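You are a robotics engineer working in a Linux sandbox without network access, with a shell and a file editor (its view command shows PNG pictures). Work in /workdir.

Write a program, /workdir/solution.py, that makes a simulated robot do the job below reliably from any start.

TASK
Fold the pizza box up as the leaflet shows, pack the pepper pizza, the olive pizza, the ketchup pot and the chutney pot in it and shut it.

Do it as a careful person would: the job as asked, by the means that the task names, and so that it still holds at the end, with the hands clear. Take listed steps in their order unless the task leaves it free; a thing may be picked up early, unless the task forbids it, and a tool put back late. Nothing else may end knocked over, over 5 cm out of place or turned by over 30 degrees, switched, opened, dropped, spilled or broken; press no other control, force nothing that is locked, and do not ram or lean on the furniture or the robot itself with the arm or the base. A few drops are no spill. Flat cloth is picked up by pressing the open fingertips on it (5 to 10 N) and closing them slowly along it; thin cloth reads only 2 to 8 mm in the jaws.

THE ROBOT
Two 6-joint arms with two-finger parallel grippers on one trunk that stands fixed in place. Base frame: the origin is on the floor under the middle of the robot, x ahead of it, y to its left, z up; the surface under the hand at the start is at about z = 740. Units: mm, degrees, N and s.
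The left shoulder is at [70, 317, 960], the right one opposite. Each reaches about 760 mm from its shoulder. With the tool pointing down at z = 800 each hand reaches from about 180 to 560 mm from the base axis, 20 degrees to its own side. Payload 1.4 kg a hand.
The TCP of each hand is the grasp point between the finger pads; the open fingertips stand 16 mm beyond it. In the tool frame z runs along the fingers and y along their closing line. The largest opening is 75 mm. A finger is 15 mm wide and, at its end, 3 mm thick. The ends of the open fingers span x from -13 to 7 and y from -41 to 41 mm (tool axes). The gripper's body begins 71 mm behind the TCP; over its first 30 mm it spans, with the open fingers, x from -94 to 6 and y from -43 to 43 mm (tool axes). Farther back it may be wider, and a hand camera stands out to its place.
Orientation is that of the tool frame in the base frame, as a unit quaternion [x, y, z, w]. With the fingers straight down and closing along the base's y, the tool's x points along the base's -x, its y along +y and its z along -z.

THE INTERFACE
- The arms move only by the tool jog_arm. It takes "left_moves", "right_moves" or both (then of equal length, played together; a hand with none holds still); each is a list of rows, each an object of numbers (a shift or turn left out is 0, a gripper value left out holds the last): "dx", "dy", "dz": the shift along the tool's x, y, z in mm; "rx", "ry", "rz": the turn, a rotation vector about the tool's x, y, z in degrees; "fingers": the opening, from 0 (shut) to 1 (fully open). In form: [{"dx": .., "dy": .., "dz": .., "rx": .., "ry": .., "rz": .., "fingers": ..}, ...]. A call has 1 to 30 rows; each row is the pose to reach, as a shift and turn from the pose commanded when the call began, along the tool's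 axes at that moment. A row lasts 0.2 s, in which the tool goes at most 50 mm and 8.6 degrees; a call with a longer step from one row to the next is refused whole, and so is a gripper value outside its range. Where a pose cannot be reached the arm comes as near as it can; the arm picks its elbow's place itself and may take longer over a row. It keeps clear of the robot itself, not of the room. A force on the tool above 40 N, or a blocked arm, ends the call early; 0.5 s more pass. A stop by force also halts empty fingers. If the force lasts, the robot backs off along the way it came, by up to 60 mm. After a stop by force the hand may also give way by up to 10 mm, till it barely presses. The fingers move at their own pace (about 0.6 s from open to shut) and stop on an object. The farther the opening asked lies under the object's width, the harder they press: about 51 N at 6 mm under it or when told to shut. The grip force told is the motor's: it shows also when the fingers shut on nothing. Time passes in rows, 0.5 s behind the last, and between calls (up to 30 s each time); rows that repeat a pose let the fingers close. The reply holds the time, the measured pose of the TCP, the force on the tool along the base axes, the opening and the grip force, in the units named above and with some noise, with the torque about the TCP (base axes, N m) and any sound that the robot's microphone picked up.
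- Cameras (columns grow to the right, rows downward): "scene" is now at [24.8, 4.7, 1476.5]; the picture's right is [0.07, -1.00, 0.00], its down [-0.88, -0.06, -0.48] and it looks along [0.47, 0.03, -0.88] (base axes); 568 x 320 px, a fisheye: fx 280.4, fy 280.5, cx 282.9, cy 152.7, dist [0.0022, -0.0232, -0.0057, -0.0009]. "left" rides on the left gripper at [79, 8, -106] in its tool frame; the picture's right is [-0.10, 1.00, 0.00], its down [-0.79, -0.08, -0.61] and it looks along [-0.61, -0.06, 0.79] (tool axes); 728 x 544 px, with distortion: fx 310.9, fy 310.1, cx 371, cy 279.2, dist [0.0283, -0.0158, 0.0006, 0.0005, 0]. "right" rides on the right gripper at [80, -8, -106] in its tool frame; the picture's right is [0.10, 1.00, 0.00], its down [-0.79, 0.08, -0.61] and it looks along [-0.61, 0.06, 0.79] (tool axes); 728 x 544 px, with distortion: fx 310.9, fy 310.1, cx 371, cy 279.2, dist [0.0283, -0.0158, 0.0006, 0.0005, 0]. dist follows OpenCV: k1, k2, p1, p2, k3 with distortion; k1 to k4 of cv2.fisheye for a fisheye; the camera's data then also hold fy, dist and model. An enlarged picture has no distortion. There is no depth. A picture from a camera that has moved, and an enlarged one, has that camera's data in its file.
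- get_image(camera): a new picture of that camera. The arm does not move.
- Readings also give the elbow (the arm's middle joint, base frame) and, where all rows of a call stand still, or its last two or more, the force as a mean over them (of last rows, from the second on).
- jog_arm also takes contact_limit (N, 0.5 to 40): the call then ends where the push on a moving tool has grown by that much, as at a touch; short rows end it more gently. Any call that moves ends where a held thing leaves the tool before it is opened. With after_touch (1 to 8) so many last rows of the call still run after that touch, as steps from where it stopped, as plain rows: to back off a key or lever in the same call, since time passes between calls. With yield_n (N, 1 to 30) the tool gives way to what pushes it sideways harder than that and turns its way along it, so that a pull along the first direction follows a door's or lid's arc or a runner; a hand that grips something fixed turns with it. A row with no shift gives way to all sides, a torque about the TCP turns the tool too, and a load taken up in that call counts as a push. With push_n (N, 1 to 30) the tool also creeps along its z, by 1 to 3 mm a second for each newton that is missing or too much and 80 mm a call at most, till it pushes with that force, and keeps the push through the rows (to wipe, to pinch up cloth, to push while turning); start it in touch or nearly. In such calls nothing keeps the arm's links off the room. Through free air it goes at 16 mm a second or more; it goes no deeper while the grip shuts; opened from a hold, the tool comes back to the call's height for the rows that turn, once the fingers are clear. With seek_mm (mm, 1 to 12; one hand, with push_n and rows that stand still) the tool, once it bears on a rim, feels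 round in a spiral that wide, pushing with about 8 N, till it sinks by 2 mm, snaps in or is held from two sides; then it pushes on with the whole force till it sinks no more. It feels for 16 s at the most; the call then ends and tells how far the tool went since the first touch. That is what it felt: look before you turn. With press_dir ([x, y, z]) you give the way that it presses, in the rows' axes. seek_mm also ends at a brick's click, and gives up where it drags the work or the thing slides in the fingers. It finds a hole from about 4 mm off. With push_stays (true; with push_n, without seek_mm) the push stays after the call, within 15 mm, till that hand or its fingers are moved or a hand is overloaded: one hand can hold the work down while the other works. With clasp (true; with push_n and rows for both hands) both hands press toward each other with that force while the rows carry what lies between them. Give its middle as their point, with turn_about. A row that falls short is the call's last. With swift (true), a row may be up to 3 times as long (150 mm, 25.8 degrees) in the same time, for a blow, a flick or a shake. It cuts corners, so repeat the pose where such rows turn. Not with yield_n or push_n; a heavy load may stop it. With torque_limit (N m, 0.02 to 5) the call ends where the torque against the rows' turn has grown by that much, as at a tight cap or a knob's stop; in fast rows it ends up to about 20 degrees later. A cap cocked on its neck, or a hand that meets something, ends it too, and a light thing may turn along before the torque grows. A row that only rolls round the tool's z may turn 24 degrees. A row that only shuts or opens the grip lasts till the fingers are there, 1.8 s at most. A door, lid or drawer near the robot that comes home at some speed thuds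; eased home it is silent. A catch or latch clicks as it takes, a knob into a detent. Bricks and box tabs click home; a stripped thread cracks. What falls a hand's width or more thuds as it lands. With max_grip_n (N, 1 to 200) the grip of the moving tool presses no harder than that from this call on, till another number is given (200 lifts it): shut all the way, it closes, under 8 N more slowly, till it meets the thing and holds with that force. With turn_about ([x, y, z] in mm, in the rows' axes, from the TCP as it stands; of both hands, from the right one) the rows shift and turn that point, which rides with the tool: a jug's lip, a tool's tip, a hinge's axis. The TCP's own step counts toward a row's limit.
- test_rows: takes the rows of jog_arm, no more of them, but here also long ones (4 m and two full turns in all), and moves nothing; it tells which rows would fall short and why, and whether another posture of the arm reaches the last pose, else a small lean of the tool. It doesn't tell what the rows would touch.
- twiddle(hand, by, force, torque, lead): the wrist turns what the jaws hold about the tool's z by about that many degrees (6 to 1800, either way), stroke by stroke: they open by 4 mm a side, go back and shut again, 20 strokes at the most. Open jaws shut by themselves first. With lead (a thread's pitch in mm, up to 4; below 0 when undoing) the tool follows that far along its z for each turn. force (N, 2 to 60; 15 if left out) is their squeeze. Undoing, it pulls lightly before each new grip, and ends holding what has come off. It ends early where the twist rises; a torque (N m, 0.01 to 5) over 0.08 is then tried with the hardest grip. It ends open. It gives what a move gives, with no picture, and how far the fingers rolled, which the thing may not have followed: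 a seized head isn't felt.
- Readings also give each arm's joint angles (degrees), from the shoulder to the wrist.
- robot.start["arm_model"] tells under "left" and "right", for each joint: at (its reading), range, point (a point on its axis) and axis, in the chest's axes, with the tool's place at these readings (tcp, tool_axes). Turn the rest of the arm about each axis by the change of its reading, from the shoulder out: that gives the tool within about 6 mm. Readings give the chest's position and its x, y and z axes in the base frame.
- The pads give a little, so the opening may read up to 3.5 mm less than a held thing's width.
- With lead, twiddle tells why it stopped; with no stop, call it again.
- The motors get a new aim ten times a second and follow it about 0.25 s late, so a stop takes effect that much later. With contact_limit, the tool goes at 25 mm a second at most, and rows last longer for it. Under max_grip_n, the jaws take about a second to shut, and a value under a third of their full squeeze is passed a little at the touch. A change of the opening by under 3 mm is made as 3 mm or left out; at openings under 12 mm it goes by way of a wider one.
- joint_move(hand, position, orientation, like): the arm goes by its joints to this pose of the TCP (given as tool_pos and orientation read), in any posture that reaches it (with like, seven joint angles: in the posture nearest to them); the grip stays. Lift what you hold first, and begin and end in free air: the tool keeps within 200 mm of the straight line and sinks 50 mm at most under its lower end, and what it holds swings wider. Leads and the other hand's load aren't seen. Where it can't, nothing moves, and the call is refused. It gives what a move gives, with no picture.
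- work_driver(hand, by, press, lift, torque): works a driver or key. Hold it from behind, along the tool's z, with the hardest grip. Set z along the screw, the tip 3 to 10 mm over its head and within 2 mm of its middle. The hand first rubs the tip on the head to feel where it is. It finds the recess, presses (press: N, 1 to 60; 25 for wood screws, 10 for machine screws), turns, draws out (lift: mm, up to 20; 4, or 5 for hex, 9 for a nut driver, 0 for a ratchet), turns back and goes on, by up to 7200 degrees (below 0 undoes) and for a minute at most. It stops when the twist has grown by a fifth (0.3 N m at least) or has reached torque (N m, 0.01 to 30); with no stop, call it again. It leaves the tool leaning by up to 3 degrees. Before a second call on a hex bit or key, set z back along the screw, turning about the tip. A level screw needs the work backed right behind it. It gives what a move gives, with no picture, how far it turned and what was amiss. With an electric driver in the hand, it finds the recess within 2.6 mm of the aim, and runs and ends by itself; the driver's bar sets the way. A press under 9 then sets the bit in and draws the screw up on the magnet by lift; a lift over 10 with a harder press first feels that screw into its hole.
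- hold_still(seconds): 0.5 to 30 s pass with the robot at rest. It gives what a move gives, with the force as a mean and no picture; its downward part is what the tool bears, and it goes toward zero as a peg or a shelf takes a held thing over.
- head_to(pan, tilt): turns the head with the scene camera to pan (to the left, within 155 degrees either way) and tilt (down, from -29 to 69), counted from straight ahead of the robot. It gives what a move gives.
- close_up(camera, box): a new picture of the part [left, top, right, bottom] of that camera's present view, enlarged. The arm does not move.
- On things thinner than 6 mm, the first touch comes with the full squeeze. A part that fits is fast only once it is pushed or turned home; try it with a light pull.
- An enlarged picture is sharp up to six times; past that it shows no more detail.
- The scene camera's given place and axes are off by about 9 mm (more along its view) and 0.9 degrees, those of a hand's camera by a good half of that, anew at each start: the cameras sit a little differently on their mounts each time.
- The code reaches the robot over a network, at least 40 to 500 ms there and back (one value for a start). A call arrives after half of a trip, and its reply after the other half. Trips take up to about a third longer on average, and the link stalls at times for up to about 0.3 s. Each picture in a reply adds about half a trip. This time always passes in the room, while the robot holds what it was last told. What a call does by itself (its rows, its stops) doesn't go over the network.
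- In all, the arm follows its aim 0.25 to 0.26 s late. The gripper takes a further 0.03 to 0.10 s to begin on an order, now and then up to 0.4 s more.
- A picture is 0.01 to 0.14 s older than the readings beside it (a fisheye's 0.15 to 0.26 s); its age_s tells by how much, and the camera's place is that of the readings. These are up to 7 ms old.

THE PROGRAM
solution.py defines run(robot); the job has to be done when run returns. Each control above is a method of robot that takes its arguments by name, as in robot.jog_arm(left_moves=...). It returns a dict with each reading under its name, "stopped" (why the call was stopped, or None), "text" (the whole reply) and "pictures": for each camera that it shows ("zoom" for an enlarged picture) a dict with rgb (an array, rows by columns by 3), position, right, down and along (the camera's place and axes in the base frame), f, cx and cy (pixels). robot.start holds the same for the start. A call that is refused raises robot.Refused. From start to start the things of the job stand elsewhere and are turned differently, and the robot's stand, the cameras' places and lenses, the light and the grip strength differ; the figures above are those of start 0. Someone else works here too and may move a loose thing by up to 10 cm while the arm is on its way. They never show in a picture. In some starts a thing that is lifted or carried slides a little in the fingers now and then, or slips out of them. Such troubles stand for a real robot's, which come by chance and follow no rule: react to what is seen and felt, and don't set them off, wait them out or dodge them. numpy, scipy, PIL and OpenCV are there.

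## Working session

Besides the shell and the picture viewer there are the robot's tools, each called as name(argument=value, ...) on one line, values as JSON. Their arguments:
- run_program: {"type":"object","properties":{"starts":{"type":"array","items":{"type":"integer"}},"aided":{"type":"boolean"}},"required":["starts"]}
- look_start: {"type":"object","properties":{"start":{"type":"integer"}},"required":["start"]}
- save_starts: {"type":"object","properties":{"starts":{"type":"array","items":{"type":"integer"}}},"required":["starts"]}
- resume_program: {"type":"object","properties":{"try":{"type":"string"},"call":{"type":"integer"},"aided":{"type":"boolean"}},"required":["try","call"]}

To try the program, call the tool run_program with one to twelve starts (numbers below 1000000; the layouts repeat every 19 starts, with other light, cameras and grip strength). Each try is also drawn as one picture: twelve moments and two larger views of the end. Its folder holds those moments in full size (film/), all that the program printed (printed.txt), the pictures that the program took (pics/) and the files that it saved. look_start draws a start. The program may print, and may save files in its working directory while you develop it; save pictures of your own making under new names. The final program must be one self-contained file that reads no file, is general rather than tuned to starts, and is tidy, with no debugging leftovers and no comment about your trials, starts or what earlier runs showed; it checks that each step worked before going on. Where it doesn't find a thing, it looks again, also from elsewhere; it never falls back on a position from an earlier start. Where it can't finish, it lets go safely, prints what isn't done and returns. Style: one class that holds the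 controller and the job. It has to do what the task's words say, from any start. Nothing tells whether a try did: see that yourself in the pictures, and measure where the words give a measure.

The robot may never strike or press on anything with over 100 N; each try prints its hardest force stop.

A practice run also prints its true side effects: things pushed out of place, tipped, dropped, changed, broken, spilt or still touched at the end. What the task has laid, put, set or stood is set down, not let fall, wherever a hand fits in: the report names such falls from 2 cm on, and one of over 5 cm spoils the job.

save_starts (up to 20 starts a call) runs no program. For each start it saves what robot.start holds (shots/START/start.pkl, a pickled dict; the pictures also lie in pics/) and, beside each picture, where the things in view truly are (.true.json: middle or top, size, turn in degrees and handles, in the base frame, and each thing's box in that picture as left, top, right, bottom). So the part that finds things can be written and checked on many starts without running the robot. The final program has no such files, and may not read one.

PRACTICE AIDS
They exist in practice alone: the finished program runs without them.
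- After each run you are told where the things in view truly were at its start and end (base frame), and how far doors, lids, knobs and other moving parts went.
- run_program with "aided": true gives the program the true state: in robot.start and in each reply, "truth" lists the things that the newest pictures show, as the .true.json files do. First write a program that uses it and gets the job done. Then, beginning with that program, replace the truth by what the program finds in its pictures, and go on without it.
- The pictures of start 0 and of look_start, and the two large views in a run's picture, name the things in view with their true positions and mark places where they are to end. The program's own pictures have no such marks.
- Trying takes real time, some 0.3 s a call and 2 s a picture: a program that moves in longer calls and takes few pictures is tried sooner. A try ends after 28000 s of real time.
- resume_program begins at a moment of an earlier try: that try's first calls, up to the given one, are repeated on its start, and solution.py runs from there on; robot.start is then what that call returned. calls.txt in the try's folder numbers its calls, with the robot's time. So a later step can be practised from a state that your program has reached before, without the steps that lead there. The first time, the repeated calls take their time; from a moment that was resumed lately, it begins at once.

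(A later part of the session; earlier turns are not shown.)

run_program(starts=[19,20,21,22,23,25,27,30,34,36], aided=true)

```text
start 19: the program ran to its end; ended at 2575 s after 1405 calls; force stops 3, the hardest at 41 N; side effects: none; picture: runs/079_start19/film.png
truly, at the start (base frame, mm): pizza box middle [340.0, 123.0, 741.0], turned -179.0 degrees; pepper pizza middle [505.0, 614.0, 755.0], turned -40.0 degrees; pizza box inside top [340.0, 122.0, 743.0], turned -179.0 degrees; olive pizza middle [452.0, 547.0, 755.0], turned -36.0 degrees; ketchup pot middle [355.0, 486.0, 760.0], turned -38.0 degrees; chutney pot middle [415.0, 439.0, 760.0], turned -38.0 degrees; pizza box right back ear middle [215.0, 0.0, 741.0], turned to 0.0 degrees (shut 90.0, open 0.0); pizza box back wall middle [342.0, 1.0, 741.0], turned to -0.0 degrees (shut 90.0, open 0.0); pizza box right side middle [213.0, 121.0, 741.0], turned to 0.0 degrees (shut 90.0, open 0.0); pizza box right lid wing middle [227.0, -121.0, 741.0], turned to 0.0 degrees (shut 90.0, open 0.0); pizza box lid middle [344.0, -115.0, 741.0], turned to 0.0 degrees (shut 90.0, open 0.0); pizza box right front ear middle [211.0, 243.0, 741.0], turned to -0.0 degrees (shut 90.0, open 0.0); pizza box left back ear middle [468.0, 4.0, 741.0], turned to 0.0 degrees (shut 90.0, open 0.0); pizza box front wall middle [337.0, 245.0, 741.0], turned to -0.0 degrees (shut 90.0, open 0.0); pizza box left side middle [466.0, 126.0, 741.0], turned to 0.0 degrees (shut 90.0, open 0.0); pizza box wall top middle [337.0, 273.0, 741.0], turned to -0.0 degrees (shut 90.0, open 0.0)
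truly, at the end (base frame, mm): pizza box middle [336.0, 24.0, 741.0], turned -173.0 degrees; pepper pizza middle [368.0, -23.0, 754.0], turned -172.0 degrees; pizza box inside top [336.0, 22.0, 743.0], turned -173.0 degrees; olive pizza middle [363.0, 43.0, 754.0], turned -172.0 degrees; ketchup pot middle [288.0, -39.0, 759.0], turned -151.0 degrees; chutney pot middle [278.0, 31.0, 759.0], turned -152.0 degrees; pizza box lid flap middle [379.0, -306.0, 797.0], turned to 60.6 degrees (shut 90.0, open 0.0); serving tray middle [421.0, 530.0, 747.0], turned -41.0 degrees; pizza box right lid wing middle [271.0, -223.0, 779.0], turned to 93.5 degrees (shut 90.0, open 0.0)
truly, parts that move: pizza box right back ear turns from 90 (shut) to 0 (open) degrees: 0 at the start, -51 to 144 on the way, 85.2 at the end; pizza box back wall turns from 90 (shut) to 0 (open) degrees: -0 at the start, -1.2 to 0.8 on the way, 0 at the end; pizza box right side turns from 90 (shut) to 0 (open) degrees: 0 at the start, 0 to 153.6 on the way, 89.1 at the end; pizza box right lid wing turns from 90 (shut) to 0 (open) degrees: 0 at the start, 0 to 164.9 on the way, 93.5 at the end; pizza box lid turns from 90 (shut) to 0 (open) degrees: 0 at the start, -0.2 to 45.3 on the way, 11.3 at the end; pizza box right front ear turns from 90 (shut) to 0 (open) degrees: -0 at the start, -50.5 to 143.7 on the way, 89.6 at the end; pizza box left back ear turns from 90 (shut) to 0 (open) degrees: 0 at the start, -29.6 to 144.1 on the way, 85.2 at the end; pizza box front wall turns from 90 (shut) to 0 (open) degrees: -0 at the start, -0 to 90.6 on the way, 89.4 at the end
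fold the left side: the arm was stopped: stopped in row 2 (left hand): the force on the tool passed its limit at 40 N (the readings are from after the stop); the commanded pose is now the measured one
lock the front wall: the arm was stopped: stopped in row 10 (left hand): the force on the tool passed its limit at 40 N (the readings are from after the stop); the commanded pose is now the measured one
raise the back wall: the arm was stopped: stopped in row 10 (right hand): the force on the tool passed its limit at 41 N (the readings are from after the stop); the commanded pose is now the measured one
pack the olive pizza: no hand can get at it
pack the olive pizza: no hand can get at it
pack the olive pizza: no hand can get at it
pack the olive pizza: no hand can get at it
pack the olive pizza: no hand can get at it
pack the olive pizza: no hand can get at it
Not done: pack the olive pizza; pack the ketchup pot; pack the chutney pot; raise the back wall; shut the lid; press the lid home

start 20: the program ran to its end; ended at 2451 s after 1331 calls; force stops 1, the hardest at 40 N; side effects: none; picture: runs/079_start20/film.png
truly, at the start (base frame, mm): pizza box middle [336.0, -200.0, 741.0], turned 153.0 degrees; pepper pizza middle [398.0, 214.0, 755.0], turned 68.0 degrees; pizza box inside top [335.0, -202.0, 743.0], turned 153.0 degrees; olive pizza middle [478.0, 184.0, 755.0], turned 72.0 degrees; ketchup pot middle [566.0, 111.0, 760.0], turned 70.0 degrees; chutney pot middle [593.0, 182.0, 760.0], turned 70.0 degrees; pizza box front wall middle [392.0, -92.0, 741.0], turned to -0.0 degrees (shut 90.0, open 0.0); pizza box wall top middle [405.0, -67.0, 741.0], turned to -0.0 degrees (shut 90.0, open 0.0); pizza box inner wall middle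 [418.0, -42.0, 741.0], turned to 0.0 degrees (shut 90.0, open 0.0); pizza box left side middle [448.0, -258.0, 741.0], turned to 0.0 degrees (shut 90.0, open 0.0); pizza box right side middle [223.0, -142.0, 741.0], turned to 0.0 degrees (shut 90.0, open 0.0); pizza box left front ear middle [504.0, -150.0, 741.0], turned to -0.0 degrees (shut 90.0, open 0.0); pizza box right front ear middle [280.0, -33.0, 741.0], turned to -0.0 degrees (shut 90.0, open 0.0); pizza box back wall middle [280.0, -308.0, 741.0], turned to -0.0 degrees (shut 90.0, open 0.0); pizza box left back ear middle [392.0, -366.0, 741.0], turned to 0.0 degrees (shut 90.0, open 0.0); box leaflet middle [663.0, -185.0, 873.0], turned -92.0 degrees
truly, at the end (base frame, mm): pizza box middle [344.0, -65.0, 741.0], turned -160.0 degrees; pepper pizza middle [356.0, -29.0, 754.0], turned 20.0 degrees; pizza box inside top [344.0, -66.0, 743.0], turned -160.0 degrees; olive pizza middle [478.0, 184.0, 755.0], turned 72.0 degrees; ketchup pot middle [566.0, 111.0, 760.0], turned 70.0 degrees; chutney pot middle [593.0, 182.0, 760.0], turned 70.0 degrees; blue t-shirt middle [413.0, 549.0, 772.0], its own corners (two of the hem, then the upper outer ends) [[334.0, 545.0, 741.0], [406.0, 553.0, 741.0], [462.0, 451.0, 741.0], [358.0, 626.0, 741.0]], the middle of its top edge [497.0, 527.0, 745.0], 20% lying open; pizza box right lid wing middle [337.0, -324.0, 761.0], turned to 97.3 degrees (shut 90.0, open 0.0); pizza box lid flap middle [460.0, -385.0, 759.0], turned to 57.1 degrees (shut 90.0, open 0.0)
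truly, parts that move: pizza box front wall turns from 90 (shut) to 0 (open) degrees: -0 at the start, -0 to 90.5 on the way, 89.5 at the end; pizza box wall top turns from 90 (shut) to 0 (open) degrees: -0 at the start, -0 to 98.4 on the way, 80.8 at the end; pizza box inner wall turns from 90 (shut) to 0 (open) degrees: 0 at the start, 0 to 109.2 on the way, 98.3 at the end; pizza box left side turns from 90 (shut) to 0 (open) degrees: 0 at the start, 0 to 154.1 on the way, 90.3 at the end; pizza box right side turns from 90 (shut) to 0 (open) degrees: 0 at the start, 0 to 148.1 on the way, 89.4 at the end; pizza box left front ear turns from 90 (shut) to 0 (open) degrees: -0 at the start, -50.4 to 143.6 on the way, 89.6 at the end; pizza box right front ear turns from 90 (shut) to 0 (open) degrees: -0 at the start, -27.8 to 144.2 on the way, 89.6 at the end; pizza box back wall turns from 90 (shut) to 0 (open) degrees: -0 at the start, -1.4 to 0.4 on the way, 0 at the end
lock the front wall: the arm was stopped: stopped in row 9 (left hand): the force on the tool passed its limit at 40 N (the readings are from after the stop); the commanded pose is now the measured one
Not done: pack the pepper pizza; pack the ketchup pot; pack the chutney pot; raise the back wall; shut the lid; press the lid home

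start 21: the program ran to its end; ended at 877 s after 433 calls; force stops 2, the hardest at 40 N; side effects: box left side is still touched; picture: runs/079_start21/film.png
truly, at the start (base frame, mm): pizza box middle [480.0, -288.0, 741.0], turned 166.0 degrees; pepper pizza middle [434.0, 250.0, 755.0], turned 25.0 degrees; pizza box inside top [479.0, -290.0, 743.0], turned 166.0 degrees; olive pizza middle [473.0, 173.0, 755.0], turned 29.0 degrees; ketchup pot middle [487.0, 60.0, 760.0], turned 27.0 degrees; chutney pot middle [555.0, 94.0, 760.0], turned 27.0 degrees; pizza box right side middle [357.0, -257.0, 741.0], turned to 0.0 degrees (shut 90.0, open 0.0); pizza box right front ear middle [387.0, -138.0, 741.0], turned to -0.0 degrees (shut 90.0, open 0.0); pizza box right back ear middle [327.0, -375.0, 741.0], turned to 0.0 degrees (shut 90.0, open 0.0); pizza box front wall middle [510.0, -170.0, 741.0], turned to -0.0 degrees (shut 90.0, open 0.0); pizza box wall top middle [517.0, -143.0, 741.0], turned to -0.0 degrees (shut 90.0, open 0.0); pizza box inner wall middle [524.0, -116.0, 741.0], turned to 0.0 degrees (shut 90.0, open 0.0); pizza box back wall middle [450.0, -406.0, 741.0], turned to -0.0 degrees (shut 90.0, open 0.0); pizza box left side middle [603.0, -319.0, 741.0], turned to 0.0 degrees (shut 90.0, open 0.0); pizza box right lid wing middle [307.0, -494.0, 741.0], turned to 0.0 degrees (shut 90.0, open 0.0); pizza box left front ear middle [633.0, -200.0, 741.0], turned to -0.0 degrees (shut 90.0, open 0.0)
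truly, at the end (base frame, mm): pizza box middle [150.0, -211.0, 113.0], turned -24.0 degrees; pepper pizza middle [434.0, 250.0, 755.0], turned 25.0 degrees; pizza box inside top [149.0, -212.0, 112.0], turned -24.0 degrees; olive pizza middle [473.0, 173.0, 755.0], turned 29.0 degrees; ketchup pot middle [487.0, 60.0, 760.0], turned 27.0 degrees; chutney pot middle [555.0, 94.0, 760.0], turned 27.0 degrees
truly, parts that move: pizza box right side turns from 90 (shut) to 0 (open) degrees: 0 at the start, 0 to 130.3 on the way, 60.4 at the end; pizza box right front ear turns from 90 (shut) to 0 (open) degrees: -0 at the start, -0 to -0 on the way, 0 at the end; pizza box right back ear turns from 90 (shut) to 0 (open) degrees: 0 at the start, 0 to 0 on the way, 0 at the end; pizza box front wall turns from 90 (shut) to 0 (open) degrees: -0 at the start, -0 to 0.1 on the way, 0.1 at the end; pizza box wall top turns from 90 (shut) to 0 (open) degrees: -0 at the start, -0 to -0 on the way, -0 at the end; pizza box inner wall turns from 90 (shut) to 0 (open) degrees: 0 at the start, 0 to 0 on the way, 0 at the end; pizza box back wall turns from 90 (shut) to 0 (open) degrees: -0 at the start, -0 to 0.1 on the way, -0 at the end; pizza box left side turns from 90 (shut) to 0 (open) degrees: 0 at the start, 0 to 133.9 on the way, 63.7 at the end
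fold the left side: the box is not as it was
fold the left side: the arm was stopped: stopped in row 2 (right hand): the force on the tool passed its limit at 40 N (the readings are from after the stop); the commanded pose is now the measured one
fold the left side: the arm was stopped: stopped in row 4 (right hand): the force on the tool passed its limit at 40 N (the readings are from after the stop); the commanded pose is now the measured one
fold the right side: the box is not as it was
fold the right side: the box is not as it was
fold the right side: the box is not as it was
fold the right side: the box is not as it was
fold the right side: the box is not as it was
fold the right side: the box is not as it was
Not done: fold the right side; fold the left side; turn in the left front ear; turn in the right front ear; lock the front wall; turn in the left back ear; turn in the right back ear; fold the flap; fold the left wing; fold the right wing; pack the pepper pizza; pack the olive pizza; pack the ketchup pot; pack the chutney pot; raise the back wall; shut the lid; press the lid home

start 22: the program ran to its end; ended at 2989 s after 1405 calls; force stops 0; side effects: box goods was pushed out of place; picture: runs/079_start22/film.png
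truly, at the start (base frame, mm): pizza box middle [327.0, -98.0, 741.0], turned 120.0 degrees; pepper pizza middle [608.0, 298.0, 755.0], turned -3.0 degrees; pizza box inside top [326.0, -99.0, 743.0], turned 120.0 degrees; olive pizza middle [608.0, 212.0, 755.0], turned 1.0 degrees; ketchup pot middle [569.0, 105.0, 760.0], turned -1.0 degrees; chutney pot middle [645.0, 104.0, 760.0], turned -1.0 degrees; pizza box right front ear middle [370.0, 73.0, 741.0], turned to -0.0 degrees (shut 90.0, open 0.0); pizza box back wall middle [222.0, -159.0, 741.0], turned to -0.0 degrees (shut 90.0, open 0.0); pizza box right side middle [264.0, 12.0, 741.0], turned to 0.0 degrees (shut 90.0, open 0.0); pizza box right back ear middle [159.0, -49.0, 741.0], turned to 0.0 degrees (shut 90.0, open 0.0); pizza box front wall middle [433.0, -37.0, 741.0], turned to -0.0 degrees (shut 90.0, open 0.0); pizza box left side middle [391.0, -207.0, 741.0], turned to 0.0 degrees (shut 90.0, open 0.0); pizza box left back ear middle [286.0, -268.0, 741.0], turned to 0.0 degrees (shut 90.0, open 0.0); pizza box lid middle [121.0, -217.0, 741.0], turned to 0.0 degrees (shut 90.0, open 0.0); pizza box wall top middle [457.0, -22.0, 741.0], turned to -0.0 degrees (shut 90.0, open 0.0); serving tray middle [608.0, 194.0, 747.0], turned -1.0 degrees
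truly, at the end (base frame, mm): pizza box middle [342.0, 51.0, 741.0], turned 172.0 degrees; pepper pizza middle [371.0, 79.0, 754.0], turned -8.0 degrees; pizza box inside top [342.0, 49.0, 743.0], turned 172.0 degrees; olive pizza middle [551.0, 248.0, 755.0], turned 3.0 degrees; ketchup pot middle [514.0, 139.0, 760.0], turned 1.0 degrees; chutney pot middle [590.0, 140.0, 760.0], turned 1.0 degrees; pizza box lid flap middle [293.0, -287.0, 759.0], turned to 56.7 degrees (shut 90.0, open 0.0); pizza box right lid wing middle [212.0, -175.0, 761.0], turned to 91.9 degrees (shut 90.0, open 0.0)
truly, parts that move: pizza box right front ear turns from 90 (shut) to 0 (open) degrees: -0 at the start, -67.2 to 143.6 on the way, 89.6 at the end; pizza box back wall turns from 90 (shut) to 0 (open) degrees: -0 at the start, -0.6 to 1.2 on the way, -0 at the end; pizza box right side turns from 90 (shut) to 0 (open) degrees: 0 at the start, 0 to 159.4 on the way, 90 at the end; pizza box right back ear turns from 90 (shut) to 0 (open) degrees: 0 at the start, -69.7 to 145.4 on the way, 86.2 at the end; pizza box front wall turns from 90 (shut) to 0 (open) degrees: -0 at the start, -0 to 90.6 on the way, 89.5 at the end; pizza box left side turns from 90 (shut) to 0 (open) degrees: 0 at the start, 0 to 158.8 on the way, 91.3 at the end; pizza box left back ear turns from 90 (shut) to 0 (open) degrees: 0 at the start, -66 to 144.2 on the way, 85.5 at the end; pizza box lid turns from 90 (shut) to 0 (open) degrees: 0 at the start, 0 to 0.1 on the way, 0 at the end
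turn in the left back ear: the box is not as it was
turn in the right back ear: the arm was stopped: left hand out of reach, approached as far as the arm can: row 1 (row 1: joint 6 at its end (1 is at the shoulder); short by 6.0 mm and 6.0 degrees)
Not done: pack the pepper pizza; pack the ketchup pot; pack the chutney pot; put the tray back; raise the back wall; shut the lid; press the lid home

start 23: the program ran to its end; ended at 2440 s after 1289 calls; force stops 0; side effects: none; picture: runs/079_start23/film.png
truly, at the start (base frame, mm): pizza box middle [283.0, -137.0, 741.0], turned 130.0 degrees; pepper pizza middle [623.0, 33.0, 755.0], turned -137.0 degrees; pizza box inside top [282.0, -139.0, 743.0], turned 130.0 degrees; olive pizza middle [563.0, 94.0, 755.0], turned -133.0 degrees; ketchup pot middle [514.0, 197.0, 760.0], turned -135.0 degrees; chutney pot middle [460.0, 144.0, 760.0], turned -135.0 degrees; pizza box left side middle [365.0, -234.0, 741.0], turned to 0.0 degrees (shut 90.0, open 0.0); pizza box front wall middle [376.0, -59.0, 741.0], turned to -0.0 degrees (shut 90.0, open 0.0); pizza box back wall middle [190.0, -216.0, 741.0], turned to -0.0 degrees (shut 90.0, open 0.0); pizza box wall top middle [398.0, -41.0, 741.0], turned to -0.0 degrees (shut 90.0, open 0.0); pizza box right side middle [201.0, -41.0, 741.0], turned to 0.0 degrees (shut 90.0, open 0.0); pizza box left front ear middle [458.0, -155.0, 741.0], turned to -0.0 degrees (shut 90.0, open 0.0); pizza box inner wall middle [419.0, -23.0, 741.0], turned to 0.0 degrees (shut 90.0, open 0.0); pizza box left back ear middle [272.0, -312.0, 741.0], turned to 0.0 degrees (shut 90.0, open 0.0); pizza box right front ear middle [295.0, 38.0, 741.0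], turned to -0.0 degrees (shut 90.0, open 0.0); pizza box lid middle [101.0, -291.0, 741.0], turned to 0.0 degrees (shut 90.0, open 0.0)
truly, at the end (base frame, mm): pizza box middle [349.0, -32.0, 741.0], turned -179.0 degrees; pepper pizza middle [374.0, -72.0, 754.0], turned -179.0 degrees; pizza box inside top [349.0, -34.0, 743.0], turned -179.0 degrees; olive pizza middle [372.0, 0.0, 754.0], turned -178.0 degrees; ketchup pot middle [292.0, -74.0, 759.0], turned 59.0 degrees; chutney pot middle [291.0, 0.0, 759.0], turned 149.0 degrees
truly, parts that move: pizza box left side turns from 90 (shut) to 0 (open) degrees: 0 at the start, 0 to 160.9 on the way, 90.8 at the end; pizza box front wall turns from 90 (shut) to 0 (open) degrees: -0 at the start, -0 to 91.1 on the way, 89.5 at the end; pizza box back wall turns from 90 (shut) to 0 (open) degrees: -0 at the start, -0.5 to 90.5 on the way, 71.8 at the end; pizza box wall top turns from 90 (shut) to 0 (open) degrees: -0 at the start, -0 to 98.3 on the way, 80.5 at the end; pizza box right side turns from 90 (shut) to 0 (open) degrees: 0 at the start, 0 to 159.4 on the way, 89.4 at the end; pizza box left front ear turns from 90 (shut) to 0 (open) degrees: -0 at the start, -73.8 to 130.6 on the way, 89.6 at the end; pizza box inner wall turns from 90 (shut) to 0 (open) degrees: 0 at the start, -0.9 to 110.7 on the way, 98.6 at the end; pizza box left back ear turns from 90 (shut) to 0 (open) degrees: 0 at the start, -74.2 to 144.5 on the way, 88.8 at the end
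turn in the right back ear: the arm was stopped: left hand out of reach, approached as far as the arm can: row 1 (row 1: joint 6 at its end (1 is at the shoulder); short by 5.0 mm and 6.0 degrees)
The box is folded, packed and shut.

start 25: the program ran to its end; ended at 2798 s after 1488 calls; force stops 4, the hardest at 45 N; side effects: box half broken; picture: runs/079_start25/film.png
truly, at the start (base frame, mm): pizza box middle [341.0, -292.0, 741.0], turned 178.0 degrees; pepper pizza middle [463.0, 51.0, 755.0], turned 167.0 degrees; pizza box inside top [341.0, -294.0, 743.0], turned 178.0 degrees; olive pizza middle [480.0, 136.0, 755.0], turned 171.0 degrees; ketchup pot middle [538.0, 235.0, 760.0], turned 169.0 degrees; chutney pot middle [463.0, 249.0, 760.0], turned 169.0 degrees; pizza box front wall middle [344.0, -171.0, 741.0], turned to -0.0 degrees (shut 90.0, open 0.0); pizza box wall top middle [345.0, -142.0, 741.0], turned to -0.0 degrees (shut 90.0, open 0.0); pizza box inner wall middle [346.0, -114.0, 741.0], turned to 0.0 degrees (shut 90.0, open 0.0); serving tray middle [483.0, 153.0, 747.0], turned 169.0 degrees; pizza box right front ear middle [218.0, -166.0, 741.0], turned to -0.0 degrees (shut 90.0, open 0.0); pizza box left front ear middle [471.0, -173.0, 741.0], turned to -0.0 degrees (shut 90.0, open 0.0); pizza box right side middle [214.0, -289.0, 741.0], turned to 0.0 degrees (shut 90.0, open 0.0); pizza box left side middle [467.0, -296.0, 741.0], turned to 0.0 degrees (shut 90.0, open 0.0); pizza box back wall middle [337.0, -414.0, 741.0], turned to -0.0 degrees (shut 90.0, open 0.0); pizza box right back ear middle [211.0, -410.0, 741.0], turned to 0.0 degrees (shut 90.0, open 0.0)
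truly, at the end (base frame, mm): pizza box middle [407.0, -129.0, 741.0], turned 179.0 degrees; pepper pizza middle [433.0, -181.0, 754.0], turned -180.0 degrees; pizza box inside top [407.0, -131.0, 743.0], turned 179.0 degrees; olive pizza middle [433.0, -108.0, 748.0], turned -177.0 degrees; ketchup pot middle [337.0, -152.0, 759.0], turned 124.0 degrees; chutney pot middle [349.0, -103.0, 759.0], turned 143.0 degrees; pizza box right lid wing middle [308.0, -365.0, 777.0], turned to 90.4 degrees (shut 90.0, open 0.0); pizza box lid flap middle [404.0, -464.0, 792.0], turned to 59.3 degrees (shut 90.0, open 0.0); blue t-shirt middle [463.0, 499.0, 772.0], its own corners (two of the hem, then the upper outer ends) [[384.0, 495.0, 741.0], [456.0, 503.0, 741.0], [512.0, 401.0, 741.0], [408.0, 576.0, 741.0]], the middle of its top edge [547.0, 477.0, 745.0], 20% lying open; pizza box lid middle [405.0, -366.0, 757.0], turned to 9.9 degrees (shut 90.0, open 0.0); pizza box right back ear middle [332.0, -224.0, 767.0], turned to 86.0 degrees (shut 90.0, open 0.0)
truly, parts that move: pizza box front wall turns from 90 (shut) to 0 (open) degrees: -0 at the start, -0 to 90.6 on the way, 89.4 at the end; pizza box wall top turns from 90 (shut) to 0 (open) degrees: -0 at the start, -0.1 to 98.4 on the way, 84.9 at the end; pizza box inner wall turns from 90 (shut) to 0 (open) degrees: 0 at the start, 0 to 109.3 on the way, 94.3 at the end; pizza box right front ear turns from 90 (shut) to 0 (open) degrees: -0 at the start, -44.6 to 143.7 on the way, 89.6 at the end; pizza box left front ear turns from 90 (shut) to 0 (open) degrees: -0 at the start, -29.2 to 130.9 on the way, 89.6 at the end; pizza box right side turns from 90 (shut) to 0 (open) degrees: 0 at the start, 0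 to 152.3 on the way, 89 at the end; pizza box left side turns from 90 (shut) to 0 (open) degrees: 0 at the start, 0 to 148.5 on the way, 89.8 at the end; pizza box back wall turns from 90 (shut) to 0 (open) degrees: -0 at the start, -1.3 to 0.7 on the way, -0 at the end
fold the left side: the arm was stopped: stopped in row 8 (right hand): the force on the tool passed its limit at 40 N (the readings are from after the stop); the commanded pose is now the measured one
fold the right side: the arm was stopped: stopped in row 2 (right hand): the force on the tool passed its limit at 40 N (the readings are from after the stop); the commanded pose is now the measured one
fold the right side: the arm was stopped: stopped in row 2 (right hand): the force on the tool passed its limit at 40 N (the readings are from after the stop); the commanded pose is now the measured one
turn in the right front ear: the arm was stopped: left hand out of reach, approached as far as the arm can: row 1 (row 1: joint 6 at its end (1 is at the shoulder); short by 7.0 mm and 4.0 degrees)
raise the back wall: the arm was stopped: stopped in row 4 (right hand): the force on the tool passed its limit at 45 N (the readings are from after the stop); the commanded pose is now the measured one
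pack the ketchup pot: no hand can get at it
pack the ketchup pot: no hand can get at it
pack the ketchup pot: no hand can get at it
pack the ketchup pot: no hand can get at it
pack the ketchup pot: no hand can get at it
pack the ketchup pot: no hand can get at it
Not done: pack the ketchup pot; raise the back wall; shut the lid; press the lid home

start 27: the program ran to its end; ended at 2862 s after 1350 calls; force stops 3, the hardest at 57 N; side effects: none; picture: runs/079_start27/film.png
truly, at the start (base frame, mm): pizza box middle [340.0, -9.0, 741.0], turned 137.0 degrees; pepper pizza middle [720.0, -13.0, 755.0], turned 178.0 degrees; pizza box inside top [338.0, -10.0, 743.0], turned 137.0 degrees; olive pizza middle [719.0, 73.0, 755.0], turned -178.0 degrees; ketchup pot middle [757.0, 181.0, 760.0], turned -180.0 degrees; chutney pot middle [681.0, 181.0, 760.0], turned -180.0 degrees; pizza box back wall middle [256.0, -98.0, 741.0], turned to -0.0 degrees (shut 90.0, open 0.0); pizza box left back ear middle [349.0, -184.0, 741.0], turned to 0.0 degrees (shut 90.0, open 0.0); pizza box left side middle [432.0, -96.0, 741.0], turned to 0.0 degrees (shut 90.0, open 0.0); pizza box lid middle [177.0, -183.0, 741.0], turned to 0.0 degrees (shut 90.0, open 0.0); pizza box right side middle [247.0, 77.0, 741.0], turned to 0.0 degrees (shut 90.0, open 0.0); pizza box left lid wing middle [259.0, -265.0, 741.0], turned to 0.0 degrees (shut 90.0, open 0.0); pizza box front wall middle [423.0, 80.0, 741.0], turned to -0.0 degrees (shut 90.0, open 0.0); pizza box left front ear middle [516.0, -6.0, 741.0], turned to -0.0 degrees (shut 90.0, open 0.0); pizza box wall top middle [442.0, 100.0, 741.0], turned to -0.0 degrees (shut 90.0, open 0.0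); box leaflet middle [530.0, -304.0, 873.0], turned -144.0 degrees
truly, at the end (base frame, mm): pizza box middle [534.0, 303.0, 741.0], turned 156.0 degrees; pepper pizza middle [537.0, 253.0, 754.0], turned 159.0 degrees; pizza box inside top [533.0, 301.0, 743.0], turned 156.0 degrees; olive pizza middle [567.0, 312.0, 754.0], turned 158.0 degrees; chutney pot middle [491.0, 344.0, 759.0], turned 131.0 degrees; pizza box right lid wing middle [411.0, 271.0, 866.0], turned to 83.8 degrees (shut 90.0, open 0.0); pizza box right side middle [440.0, 344.0, 767.0], turned to 88.8 degrees (shut 90.0, open 0.0)
truly, parts that move: pizza box back wall turns from 90 (shut) to 0 (open) degrees: -0 at the start, -0.7 to 90.5 on the way, 58.4 at the end; pizza box left back ear turns from 90 (shut) to 0 (open) degrees: 0 at the start, -75.5 to 144.7 on the way, 108.8 at the end; pizza box left side turns from 90 (shut) to 0 (open) degrees: 0 at the start, 0 to 161.3 on the way, 89.8 at the end; pizza box lid turns from 90 (shut) to 0 (open) degrees: 0 at the start, -0.1 to 87 on the way, 57.8 at the end; pizza box right side turns from 90 (shut) to 0 (open) degrees: 0 at the start, 0 to 159.3 on the way, 88.8 at the end; pizza box left lid wing turns from 90 (shut) to 0 (open) degrees: 0 at the start, 0 to 169.9 on the way, 99.9 at the end; pizza box front wall turns from 90 (shut) to 0 (open) degrees: -0 at the start, -0 to 91.2 on the way, 89.4 at the end; pizza box left front ear turns from 90 (shut) to 0 (open) degrees: -0 at the start, -75.1 to -0 on the way, -67.7 at the end
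fold the right side: the box is not as it was
fold the right side: the arm was stopped: stopped in row 3 (left hand): the force on the tool passed its limit at 57 N (the readings are from after the stop); the commanded pose is now the measured one
turn in the right back ear: the arm was stopped: left hand out of reach, approached as far as the arm can: row 1 (row 1: joint 6 at its end (1 is at the shoulder); short by 7.0 mm and 6.0 degrees)
raise the back wall: the arm was stopped: stopped in row 3 (right hand): the force on the tool passed its limit at 44 N (the readings are from after the stop); the commanded pose is now the measured one
raise the back wall: the arm was stopped: stopped in row 9 (right hand): the force on the tool passed its limit at 40 N (the readings are from after the stop); the commanded pose is now the measured one
shut the lid: the box is not as it was
shut the lid: the lid has not come down freely
shut the lid: the box is not as it was
shut the lid: no hand can move the box
shut the lid: no hand can move the box
shut the lid: no hand can move the box
shut the lid: no hand can move the box
Not done: shut the lid; press the lid home

start 30: the program ran to its end; ended at 2497 s after 1532 calls; force stops 0; side effects: none; picture: runs/079_start30/film.png
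truly, at the start (base frame, mm): pizza box middle [323.0, -77.0, 741.0], turned 136.0 degrees; pepper pizza middle [721.0, 257.0, 755.0], turned -62.0 degrees; pizza box inside top [321.0, -78.0, 743.0], turned 136.0 degrees; olive pizza middle [647.0, 214.0, 755.0], turned -58.0 degrees; ketchup pot middle [534.0, 192.0, 760.0], turned -60.0 degrees; chutney pot middle [573.0, 126.0, 760.0], turned -60.0 degrees; pizza box back wall middle [238.0, -165.0, 741.0], turned to -0.0 degrees (shut 90.0, open 0.0); pizza box left side middle [414.0, -165.0, 741.0], turned to 0.0 degrees (shut 90.0, open 0.0); pizza box right side middle [232.0, 11.0, 741.0], turned to 0.0 degrees (shut 90.0, open 0.0); pizza box front wall middle [407.0, 10.0, 741.0], turned to -0.0 degrees (shut 90.0, open 0.0); pizza box left back ear middle [329.0, -252.0, 741.0], turned to 0.0 degrees (shut 90.0, open 0.0); pizza box right front ear middle [317.0, 99.0, 741.0], turned to -0.0 degrees (shut 90.0, open 0.0); pizza box wall top middle [427.0, 31.0, 741.0], turned to -0.0 degrees (shut 90.0, open 0.0); pizza box left front ear middle [499.0, -77.0, 741.0], turned to -0.0 degrees (shut 90.0, open 0.0); pizza box inner wall middle [447.0, 51.0, 741.0], turned to 0.0 degrees (shut 90.0, open 0.0); pizza box lid middle [157.0, -248.0, 741.0], turned to 0.0 degrees (shut 90.0, open 0.0)
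truly, at the end (base frame, mm): pizza box middle [469.0, -13.0, 742.0], turned 141.0 degrees; pepper pizza middle [721.0, 258.0, 755.0], turned -62.0 degrees; pizza box inside top [468.0, -14.0, 743.0], turned 141.0 degrees; olive pizza middle [647.0, 214.0, 755.0], turned -58.0 degrees; ketchup pot middle [534.0, 192.0, 760.0], turned -60.0 degrees; chutney pot middle [573.0, 127.0, 760.0], turned -60.0 degrees; pizza box lid flap middle [253.0, -275.0, 759.0], turned to 59.0 degrees (shut 90.0, open 0.0)
truly, parts that move: pizza box back wall turns from 90 (shut) to 0 (open) degrees: -0 at the start, -0.9 to 0.8 on the way, -0 at the end; pizza box left side turns from 90 (shut) to 0 (open) degrees: 0 at the start, 0 to 140.3 on the way, 90.3 at the end; pizza box right side turns from 90 (shut) to 0 (open) degrees: 0 at the start, 0 to 151.2 on the way, 89.2 at the end; pizza box front wall turns from 90 (shut) to 0 (open) degrees: -0 at the start, -0 to 91.2 on the way, 89.5 at the end; pizza box left back ear turns from 90 (shut) to 0 (open) degrees: 0 at the start, -9.3 to 145.4 on the way, 86.3 at the end; pizza box right front ear turns from 90 (shut) to 0 (open) degrees: -0 at the start, -39.8 to 143.9 on the way, 89.6 at the end; pizza box wall top turns from 90 (shut) to 0 (open) degrees: -0 at the start, -0 to 97 on the way, 81.3 at the end; pizza box left front ear turns from 90 (shut) to 0 (open) degrees: -0 at the start, -9 to 130.7 on the way, 89.6 at the end
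turn in the right back ear: the arm was stopped: left hand out of reach, approached as far as the arm can: row 1 (row 1: joint 6 at its end (1 is at the shoulder); short by 7.0 mm and 3.0 degrees)
Not done: fold the right wing; pack the pepper pizza; pack the olive pizza; pack the ketchup pot; pack the chutney pot; raise the back wall; shut the lid; press the lid home

start 34: the program ran to its end; ended at 2293 s after 1126 calls; force stops 0; side effects: box goods was pushed out of place; picture: runs/079_start34/film.png
truly, at the start (base frame, mm): pizza box middle [307.0, -143.0, 741.0], turned 116.0 degrees; pepper pizza middle [650.0, 54.0, 755.0], turned -169.0 degrees; pizza box inside top [306.0, -144.0, 743.0], turned 116.0 degrees; olive pizza middle [630.0, 137.0, 755.0], turned -165.0 degrees; ketchup pot middle [642.0, 251.0, 760.0], turned -167.0 degrees; chutney pot middle [568.0, 234.0, 760.0], turned -167.0 degrees; pizza box right side middle [252.0, -30.0, 741.0], turned to 0.0 degrees (shut 90.0, open 0.0); pizza box front wall middle [417.0, -90.0, 741.0], turned to -0.0 degrees (shut 90.0, open 0.0); pizza box wall top middle [442.0, -78.0, 741.0], turned to -0.0 degrees (shut 90.0, open 0.0); pizza box right front ear middle [362.0, 24.0, 741.0], turned to -0.0 degrees (shut 90.0, open 0.0); pizza box back wall middle [198.0, -197.0, 741.0], turned to -0.0 degrees (shut 90.0, open 0.0); pizza box inner wall middle [467.0, -65.0, 741.0], turned to 0.0 degrees (shut 90.0, open 0.0); pizza box left side middle [363.0, -257.0, 741.0], turned to 0.0 degrees (shut 90.0, open 0.0); pizza box left front ear middle [473.0, -204.0, 741.0], turned to -0.0 degrees (shut 90.0, open 0.0); pizza box left back ear middle [254.0, -310.0, 741.0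], turned to 0.0 degrees (shut 90.0, open 0.0); pizza box lid middle [93.0, -248.0, 741.0], turned to 0.0 degrees (shut 90.0, open 0.0)
truly, at the end (base frame, mm): pizza box middle [378.0, -3.0, 741.0], turned 162.0 degrees; pepper pizza middle [411.0, 20.0, 754.0], turned 162.0 degrees; pizza box inside top [377.0, -5.0, 743.0], turned 162.0 degrees; olive pizza middle [561.0, 219.0, 755.0], turned 149.0 degrees; ketchup pot middle [652.0, 290.0, 760.0], turned 147.0 degrees; chutney pot middle [588.0, 331.0, 760.0], turned 147.0 degrees; pizza box lid flap middle [274.0, -327.0, 759.0], turned to 57.7 degrees (shut 90.0, open 0.0); box leaflet middle [468.0, -419.0, 873.0], turned -140.0 degrees; pizza box right lid wing middle [215.0, -205.0, 761.0], turned to 101.6 degrees (shut 90.0, open 0.0); pizza box lid middle [305.0, -230.0, 741.0], turned to -0.0 degrees (shut 90.0, open 0.0)
truly, parts that move: pizza box right side turns from 90 (shut) to 0 (open) degrees: 0 at the start, 0 to 152.6 on the way, 88.7 at the end; pizza box front wall turns from 90 (shut) to 0 (open) degrees: -0 at the start, -0 to 90.6 on the way, 89.5 at the end; pizza box wall top turns from 90 (shut) to 0 (open) degrees: -0 at the start, -0 to 98.4 on the way, 81.1 at the end; pizza box right front ear turns from 90 (shut) to 0 (open) degrees: -0 at the start, -46.8 to 143.1 on the way, 89.6 at the end; pizza box back wall turns from 90 (shut) to 0 (open) degrees: -0 at the start, -1 to 0.6 on the way, -0 at the end; pizza box inner wall turns from 90 (shut) to 0 (open) degrees: 0 at the start, 0 to 111.2 on the way, 97.9 at the end; pizza box left side turns from 90 (shut) to 0 (open) degrees: 0 at the start, 0 to 161.1 on the way, 90.1 at the end; pizza box left front ear turns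 from 90 (shut) to 0 (open) degrees: -0 at the start, -74.5 to 140.6 on the way, 89.6 at the end
turn in the right back ear: the arm was stopped: left hand out of reach, approached as far as the arm can: row 1 (row 1: joint 6 at its end (1 is at the shoulder); short by 6.0 mm and 4.0 degrees)
Not done: pack the pepper pizza; pack the ketchup pot; pack the chutney pot; put the tray back; raise the back wall; shut the lid; press the lid home

start 36: the program ran to its end; ended at 920 s after 543 calls; force stops 0; side effects: none; picture: runs/079_start36/film.png
truly, at the start (base frame, mm): pizza box middle [436.0, -300.0, 741.0], turned 150.0 degrees; pepper pizza middle [511.0, 205.0, 755.0], turned 0.0 degrees; pizza box inside top [435.0, -301.0, 743.0], turned 150.0 degrees; olive pizza middle [514.0, 119.0, 755.0], turned 4.0 degrees; ketchup pot middle [479.0, 10.0, 760.0], turned 2.0 degrees; chutney pot middle [555.0, 13.0, 760.0], turned 2.0 degrees; pizza box right side middle [326.0, -236.0, 741.0], turned to 0.0 degrees (shut 90.0, open 0.0); pizza box right front ear middle [388.0, -130.0, 741.0], turned to -0.0 degrees (shut 90.0, open 0.0); pizza box right back ear middle [266.0, -341.0, 741.0], turned to 0.0 degrees (shut 90.0, open 0.0); pizza box front wall middle [497.0, -194.0, 741.0], turned to -0.0 degrees (shut 90.0, open 0.0); blue t-shirt middle [513.0, 449.0, 772.0], its own corners (two of the hem, then the upper outer ends) [[434.0, 445.0, 741.0], [506.0, 453.0, 741.0], [562.0, 351.0, 741.0], [458.0, 526.0, 741.0]], the middle of its top edge [597.0, 427.0, 745.0], 20% lying open; pizza box wall top middle [511.0, -170.0, 741.0], turned to -0.0 degrees (shut 90.0, open 0.0); pizza box inner wall middle [525.0, -146.0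, 741.0], turned to 0.0 degrees (shut 90.0, open 0.0); pizza box back wall middle [375.0, -405.0, 741.0], turned to -0.0 degrees (shut 90.0, open 0.0); pizza box left side middle [546.0, -363.0, 741.0], turned to 0.0 degrees (shut 90.0, open 0.0); pizza box right lid wing middle [214.0, -450.0, 741.0], turned to 0.0 degrees (shut 90.0, open 0.0)
truly, at the end (base frame, mm): pizza box middle [486.0, -345.0, 742.0], turned 166.0 degrees; pepper pizza middle [511.0, 205.0, 755.0], turned 0.0 degrees; pizza box inside top [485.0, -347.0, 743.0], turned 166.0 degrees; olive pizza middle [514.0, 119.0, 755.0], turned 4.0 degrees; ketchup pot middle [479.0, 10.0, 760.0], turned 2.0 degrees; chutney pot middle [555.0, 13.0, 760.0], turned 2.0 degrees; pizza box right lid wing middle [314.0, -551.0, 742.0], turned to 0.0 degrees (shut 90.0, open 0.0); pizza box right back ear middle [347.0, -436.0, 764.0], turned to 0.0 degrees (shut 90.0, open 0.0); pizza box right side middle [376.0, -318.0, 764.0], turned to 62.3 degrees (shut 90.0, open 0.0); pizza box lid middle [428.0, -576.0, 741.0], turned to 0.0 degrees (shut 90.0, open 0.0); pizza box lid flap middle [401.0, -685.0, 742.0], turned to 0.0 degrees (shut 90.0, open 0.0); pizza box back wall middle [456.0, -463.0, 742.0], turned to -0.0 degrees (shut 90.0, open 0.0)
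truly, parts that move: pizza box right side turns from 90 (shut) to 0 (open) degrees: 0 at the start, 0 to 128.7 on the way, 62.3 at the end; pizza box right front ear turns from 90 (shut) to 0 (open) degrees: -0 at the start, -0.2 to 0.1 on the way, -0.2 at the end; pizza box right back ear turns from 90 (shut) to 0 (open) degrees: 0 at the start, 0 to 0.1 on the way, 0 at the end; pizza box front wall turns from 90 (shut) to 0 (open) degrees: -0 at the start, -0 to 0.6 on the way, 0 at the end; pizza box wall top turns from 90 (shut) to 0 (open) degrees: -0 at the start, -0 to -0 on the way, 0 at the end; pizza box inner wall turns from 90 (shut) to 0 (open) degrees: 0 at the start, 0 to 0 on the way, 0 at the end; pizza box back wall turns from 90 (shut) to 0 (open) degrees: -0 at the start, -0 to 0.1 on the way, -0 at the end; pizza box left side turns from 90 (shut) to 0 (open) degrees: 0 at the start, 0 to 144.2 on the way, 84.9 at the end
fold the right side: the box is not as it was
fold the right side: no hand can move the box
fold the right side: no hand can move the box
Not done: fold the right side; turn in the left front ear; turn in the right front ear; lock the front wall; turn in the left back ear; turn in the right back ear; fold the flap; fold the left wing; fold the right wing; pack the pepper pizza; pack the olive pizza; pack the ketchup pot; pack the chutney pot; raise the back wall; shut the lid; press the lid home
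```

```bash
cd /workdir; for s in 20 22 34; do echo == $s; tmp/g 079_start$s 0 9999 'thing|plan pack|packing|grasp|\] set|^\[[0-9 s]*\] (set|LOOKED pack)' 150 | tail -42 | head -13; done
```

```text
== 20
1260 grasp r [-21.3 -30.1 10.8] F [-0.2 -1.1 2.7] w 44.2 g 3.7 box[344 -65 -160]
1265 set r [-24.1 41.5 10.3] F [0.4 0.6 3.7] w 44.2 g 3.5 box[344 -65 -160]
1272 thing 149 scene pepper pizza 0.47 [96.6 278.7]
1272 thing 150 scene pepper pizza 0.69 [-0.9 -0.3]
1272 thing 149 scene olive pizza 0.55 [-4.3 -0.3]
1272 thing 150 scene olive pizza 0.61 [-101.7 -279.3]
1272 thing 149 scene ketchup pot 0.79 [-4 0.1]
1272 thing 149 scene chutney pot 0.9 [-5.1 0.1]
1272 LOOKED pack the pepper pizza FW=90 WT=81 IW=98 LS=90 RS=89 LFE=90 RFE=90 LBE=85 LW=96 F=57 RBE=85 RW=97 box[344 -65 -160] SEEN FW90 WT84 IW96 F62
1272 plan pack the olive pizza 0.14 l{'spot': [2.0, -0.0, 11.0], 'lean': 0} box [343.3 -65.5 199.9]
1275 thing 151 left olive pizza 0.61 [-99.6 -278.6]
1285 grasp l [-28.5 42.7 10.6] F [1.3 -7.7 1.7] w 45.4 g 2.2 box[344 -65 -160]
1288 set l [-26.6 -29.6 11.1] F [-0.2 -0.2 2.2] w 45.4 g 2.9 box[344 -65 -160]
== 22
1336 grasp l [-21.1 -31.1 11.1] F [1.8 0.4 -0.6] w 45.8 g 1.9 box[342 50 172]
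1341 set l [-21.6 42 11.2] F [-0.4 -0.3 4.9] w 46.0 g 2.5 box[342 50 172]
1348 thing 152 scene pepper pizza 0.28 [194.6 237.3]
1348 thing 153 scene pepper pizza 0.74 [-2.9 -1.1]
1348 thing 152 scene olive pizza 0.63 [-2.2 1.2]
1348 thing 153 scene olive pizza 0.68 [-199.7 -237.2]
1348 thing 152 scene ketchup pot 0.61 [-1.5 0.9]
1348 thing 152 scene chutney pot 0.67 [-0.5 2.1]
1348 LOOKED pack the pepper pizza RFE=90 RS=90 RBE=86 FW=90 LS=91 LBE=86 WT=82 IW=98 LW=95 LFE=90 RW=92 F=57 box[342 50 172] SEEN FW90 WT84 IW96 L4 F5
1348 plan pack the olive pizza 0.05 l{'spot': [2.0, -0.0, 11.0], 'lean': 0} box [352.3 48.9 171.2]
1351 thing 154 left olive pizza 0.61 [-199 -236.5]
1356 grasp l [-22.2 40.9 8.7] F [5.2 -3.3 0.7] w 46.3 g 2.0 box[342 50 172]
1359 set l [-23.7 -29.4 9.8] F [0.1 0.5 2.8] w 46.3 g 2.0 box[342 50 172]
== 34
1066 thing 124 scene olive pizza 0.59 [-4 -0.6]
1066 thing 125 scene olive pizza 0.69 [-174.7 -266.8]
1066 thing 124 scene ketchup pot 0.48 [-6.7 -3.1]
1066 thing 124 scene chutney pot 0.71 [-6.4 -3.4]
1066 thing 125 scene chutney pot 0.25 [-88.3 -212.2]
1066 LOOKED pack the pepper pizza RS=89 FW=90 WT=81 RFE=90 IW=98 LS=90 LFE=90 LBE=-33 LW=96 RBE=85 RW=102 F=58 box[378 -3 162] SEEN FW90 WT84 IW96 F58
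1066 plan pack the olive pizza 0.08 r{'spot': [2.0, -0.0, 11.0], 'lean': 0} box [388.3 -4.4 162.4]
1069 thing 126 right olive pizza 0.63 [-174 -265.4]
1073 grasp r [-23.1 38.1 8.6] F [0.5 2 2.1] w 46.1 g 2.2 box[378 -3 162]
1081 set r [-22.7 -29.6 14.7] F [3.1 3.4 2.5] w 46.1 g 2.7 box[378 -3 162]
1088 thing 128 scene pepper pizza 0.28 [148 200.4]
1088 thing 129 scene pepper pizza 0.73 [-2.4 -0.6]
1088 thing 128 scene olive pizza 0.59 [-4 -0.6]
```

```bash
cd /workdir; tmp/g 079_start21 45 330 'plan|slide|squeeze|rest|MISS|TROUBLE|LOOKED|STOPPED|dwell' 165 | sed -E 's/ (RFE|RBE|LFE|LBE)=-?[0-9]+//g' | head -48
```

```text
49 plan fold the right side 0.42 r{'lean': 13, 'flip': 1} box [442.6 -260.4 168.4]
56 squeeze20 a0 d19 h0 t-2 w69 r [90 -27.7 -3.5] F [1.1 0.6 23 ] w 67.5 g 15.4 box[439 -254 169]
59 rest r [82.4 -32.4 23.3] F [-5.4 1.3 -3.3] w 74.9 g 0.0 box[440 -255 169]
69 squeeze20 a-0 d19 h-0 t-2 w69 r [93.3 -22.3 -2.2] F [-2 -2 19.6] w 62.6 g 11.9 box[440 -255 169]
73 STOPPED  1 (right hand): the held thing left the tool
74 rest r [97.8 -21.4 24.1] F [-4.4 -0.4 -4.4] w 74.5 g 0.1 box[443 -258 168]
75 MISS 8 right 11.0 [-4.4 0.5 0.2 -0.4] {'RS': 30, 'RFE': -2, 'RBE': -1} {'RS': (14, 44)} 58
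88 squeeze15 a14 d20 h12 t-2 w69 r [95.1 -20.9 -4.4] F [-3.4 -6.7 22.3] w 63.0 g 8.4 box[442 -258 168]
94 rest r [97.2 -20 28.2] F [-3.4 -0.9 -3.3] w 74.9 g 0.1 RS=26 box[439 -259 169]
105 squeeze12 a28 d25 h24 t-2 w69 r [89.3 -22.1 -2.3] F [-5.3 -2.6 20.7] w 62.6 g 6.9 box[438 -260 169]
110 rest r [86.7 -22.1 27.2] F [-1 0.4 -2.5] w 74.9 g 0.1 RS=31 box[438 -262 169]
122 squeeze12 a31 d26 h26 t-2 w69 r [86.8 -23 -2.5] F [-2.5 -3.4 20.2] w 63.3 g 10.2 box[436 -262 169]
130 rest r [86.9 -24.7 26.3] F [-2.8 -0.4 -3.8] w 74.9 g 0.1 RS=65 box[436 -262 169]
139 squeeze12 a63 d36 h27 t13 w69 r [69.6 -25.1 1.4] F [-0.1 -1.1 20.1] w 60.2 g 0.0 RS=69 box[435 -262 169]
146 dwell r [42.7 -11.7 4.5] F [-3.4 0.6 -2.2] w 25.5 g 0.5 RS=78 box[493 -292 165]
148 rest r [119 -26.6 59.7] F [-1 -1.2 -3.8] w 74.9 g 0.0 RS=60 box[461 -275 169]
149 MISS 12 right 11.0 [-38.7 14.1 -0.8 1.4] {'RS': 68, 'RFE': -1, 'RBE': 0} {'RS': (60, 128)} 44
153 MISS 13 scene 11.0 [-0.2 1.1 -0.1 -0 ] {'RS': 10, 'RFE': 3, 'RBE': 0} {'RS': (60, 70)} 82
153 LOOKED fold the right side RS=60 box[461 -275 169] SEEN RS70
153 plan fold the left side 0.11 r{'lean': 0, 'flip': -1} box [466.8 -279.2 168.2]
162 squeeze20 a0 d19 h0 t-2 w69 r [-78.6 59.6 -0.1] F [-4.6 0.2 23.4] w 71.8 g 15.8 box[462 -275 169]
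164 rest r [-77 60.4 26.9] F [-0.3 -0.3 -3.1] w 74.5 g 0.0 box[459 -275 169]
176 squeeze20 a3 d19 h2 t-2 w69 r [-84.8 60.6 -0 ] F [4.2 0.6 24.4] w 66.1 g 15.6 box[461 -275 169]
179 rest r [-81.8 60.1 27.6] F [-0.1 0.1 -4.5] w 74.9 g 0.1 box[454 -274 169]
190 squeeze20 a3 d19 h3 t-2 w69 r [-87.4 60.5 0.3] F [2.4 2 22.1] w 61.9 g 4.5 box[454 -274 169]
192 rest r [-95.9 61.9 32.9] F [6.8 -0.7 -1 ] w 74.5 g 0.1 box[451 -274 168]
204 squeeze20 a4 d19 h3 t-2 w69 r [-86.8 60.6 -0.3] F [-3.6 0.6 24.4] w 62.6 g 12.7 box[452 -274 168]
206 rest r [-91.7 62.3 29.6] F [3.8 0 -1 ] w 74.9 g 0.0 box[448 -274 168]
218 squeeze20 a4 d19 h3 t-2 w69 r [-78.5 59.6 -1.1] F [-3.6 1.5 24.5] w 68.9 g 16.4 box[449 -274 168]
221 rest r [-73.2 60.1 26.2] F [0.4 0.1 -4.3] w 74.5 g 0.1 box[441 -273 168]
232 squeeze18 a9 d19 h8 t-2 w69 r [-81.4 61.8 0.8] F [-4.5 0 20.7] w 67.5 g 16.1 box[442 -273 168]
236 rest r [-76 63 29.5] F [0.6 -0.6 -3.8] w 74.9 g 0.1 LS=13 box[423 -270 168]
241 MISS 21 scene 11.0 [-1 0.8 0.6 -0 ] {'LS': 51, 'LFE': -3, 'LBE': -2} {'LS': (13, 63)} 83
241 LOOKED fold the left side RS=60 LS=13 box[423 -270 168] SEEN RS69 LS63
241 plan fold the left side 0.0 r{'lean': 0, 'flip': 1} box [428.1 -274 167.9]
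253 squeeze12 a63 d37 h27 t13 w69 r [-60.6 61 0.4] F [0.4 -1.7 23.7] w 60.5 g 0.0 box[424 -270 168]
261 dwell r [-34.8 60.3 4.2] F [1.5 -1 4.4] w 25.9 g 0.2 box[385 -264 169]
263 rest r [-120.3 59.9 59.6] F [-0.7 -0.4 -3.4] w 74.9 g 0.0 box[386 -265 169]
264 MISS 23 right 11.0 [51.5 -10.5 -0.6 3.8] {'LS': 112, 'LFE': 3, 'LBE': 3} {'LS': (13, 124)} 41
264 MISS 23 right 35 [2.2 -2.3 -0.1 -0.2] {'LS': 21, 'LFE': -2, 'LBE': 2} {'LS': (13, 34)} 78
264 TROUBLE Trouble('the box is not as it was')
270 MISS 24 scene 11.0 [-3.2 1.5 0.1 0 ] {'LS': 44, 'LFE': -7, 'LBE': -6} {'LS': (13, 56)} 85
270 LOOKED fold the left side RS=60 LS=13 box[386 -265 169] SEEN RS66 LS56 LFE-7 LBE-6
270 plan fold the left side 0.0 r{'lean': 0, 'flip': 1} box [389 -267.9 168.4]
281 squeeze12 a56 d34 h29 t9 w69 r [-63.3 60.3 -0 ] F [-2.1 -1.5 24.3] w 61.2 g 0.1 box[386 -265 169]
287 rest r [-60.8 58.4 28.9] F [-0.2 1.2 -5.4] w 74.9 g 0.0 box[381 -264 169]
296 squeeze15 a14 d20 h12 t-2 w69 r [-83 60.1 0.3] F [-2.8 -1.5 24.1] w 65.5 g 14.5 box[383 -264 169]
302 rest r [-83 58.5 25.4] F [-0.4 0.2 -4.2] w 74.9 g 0.1 LS=25 box[373 -262 169]
```

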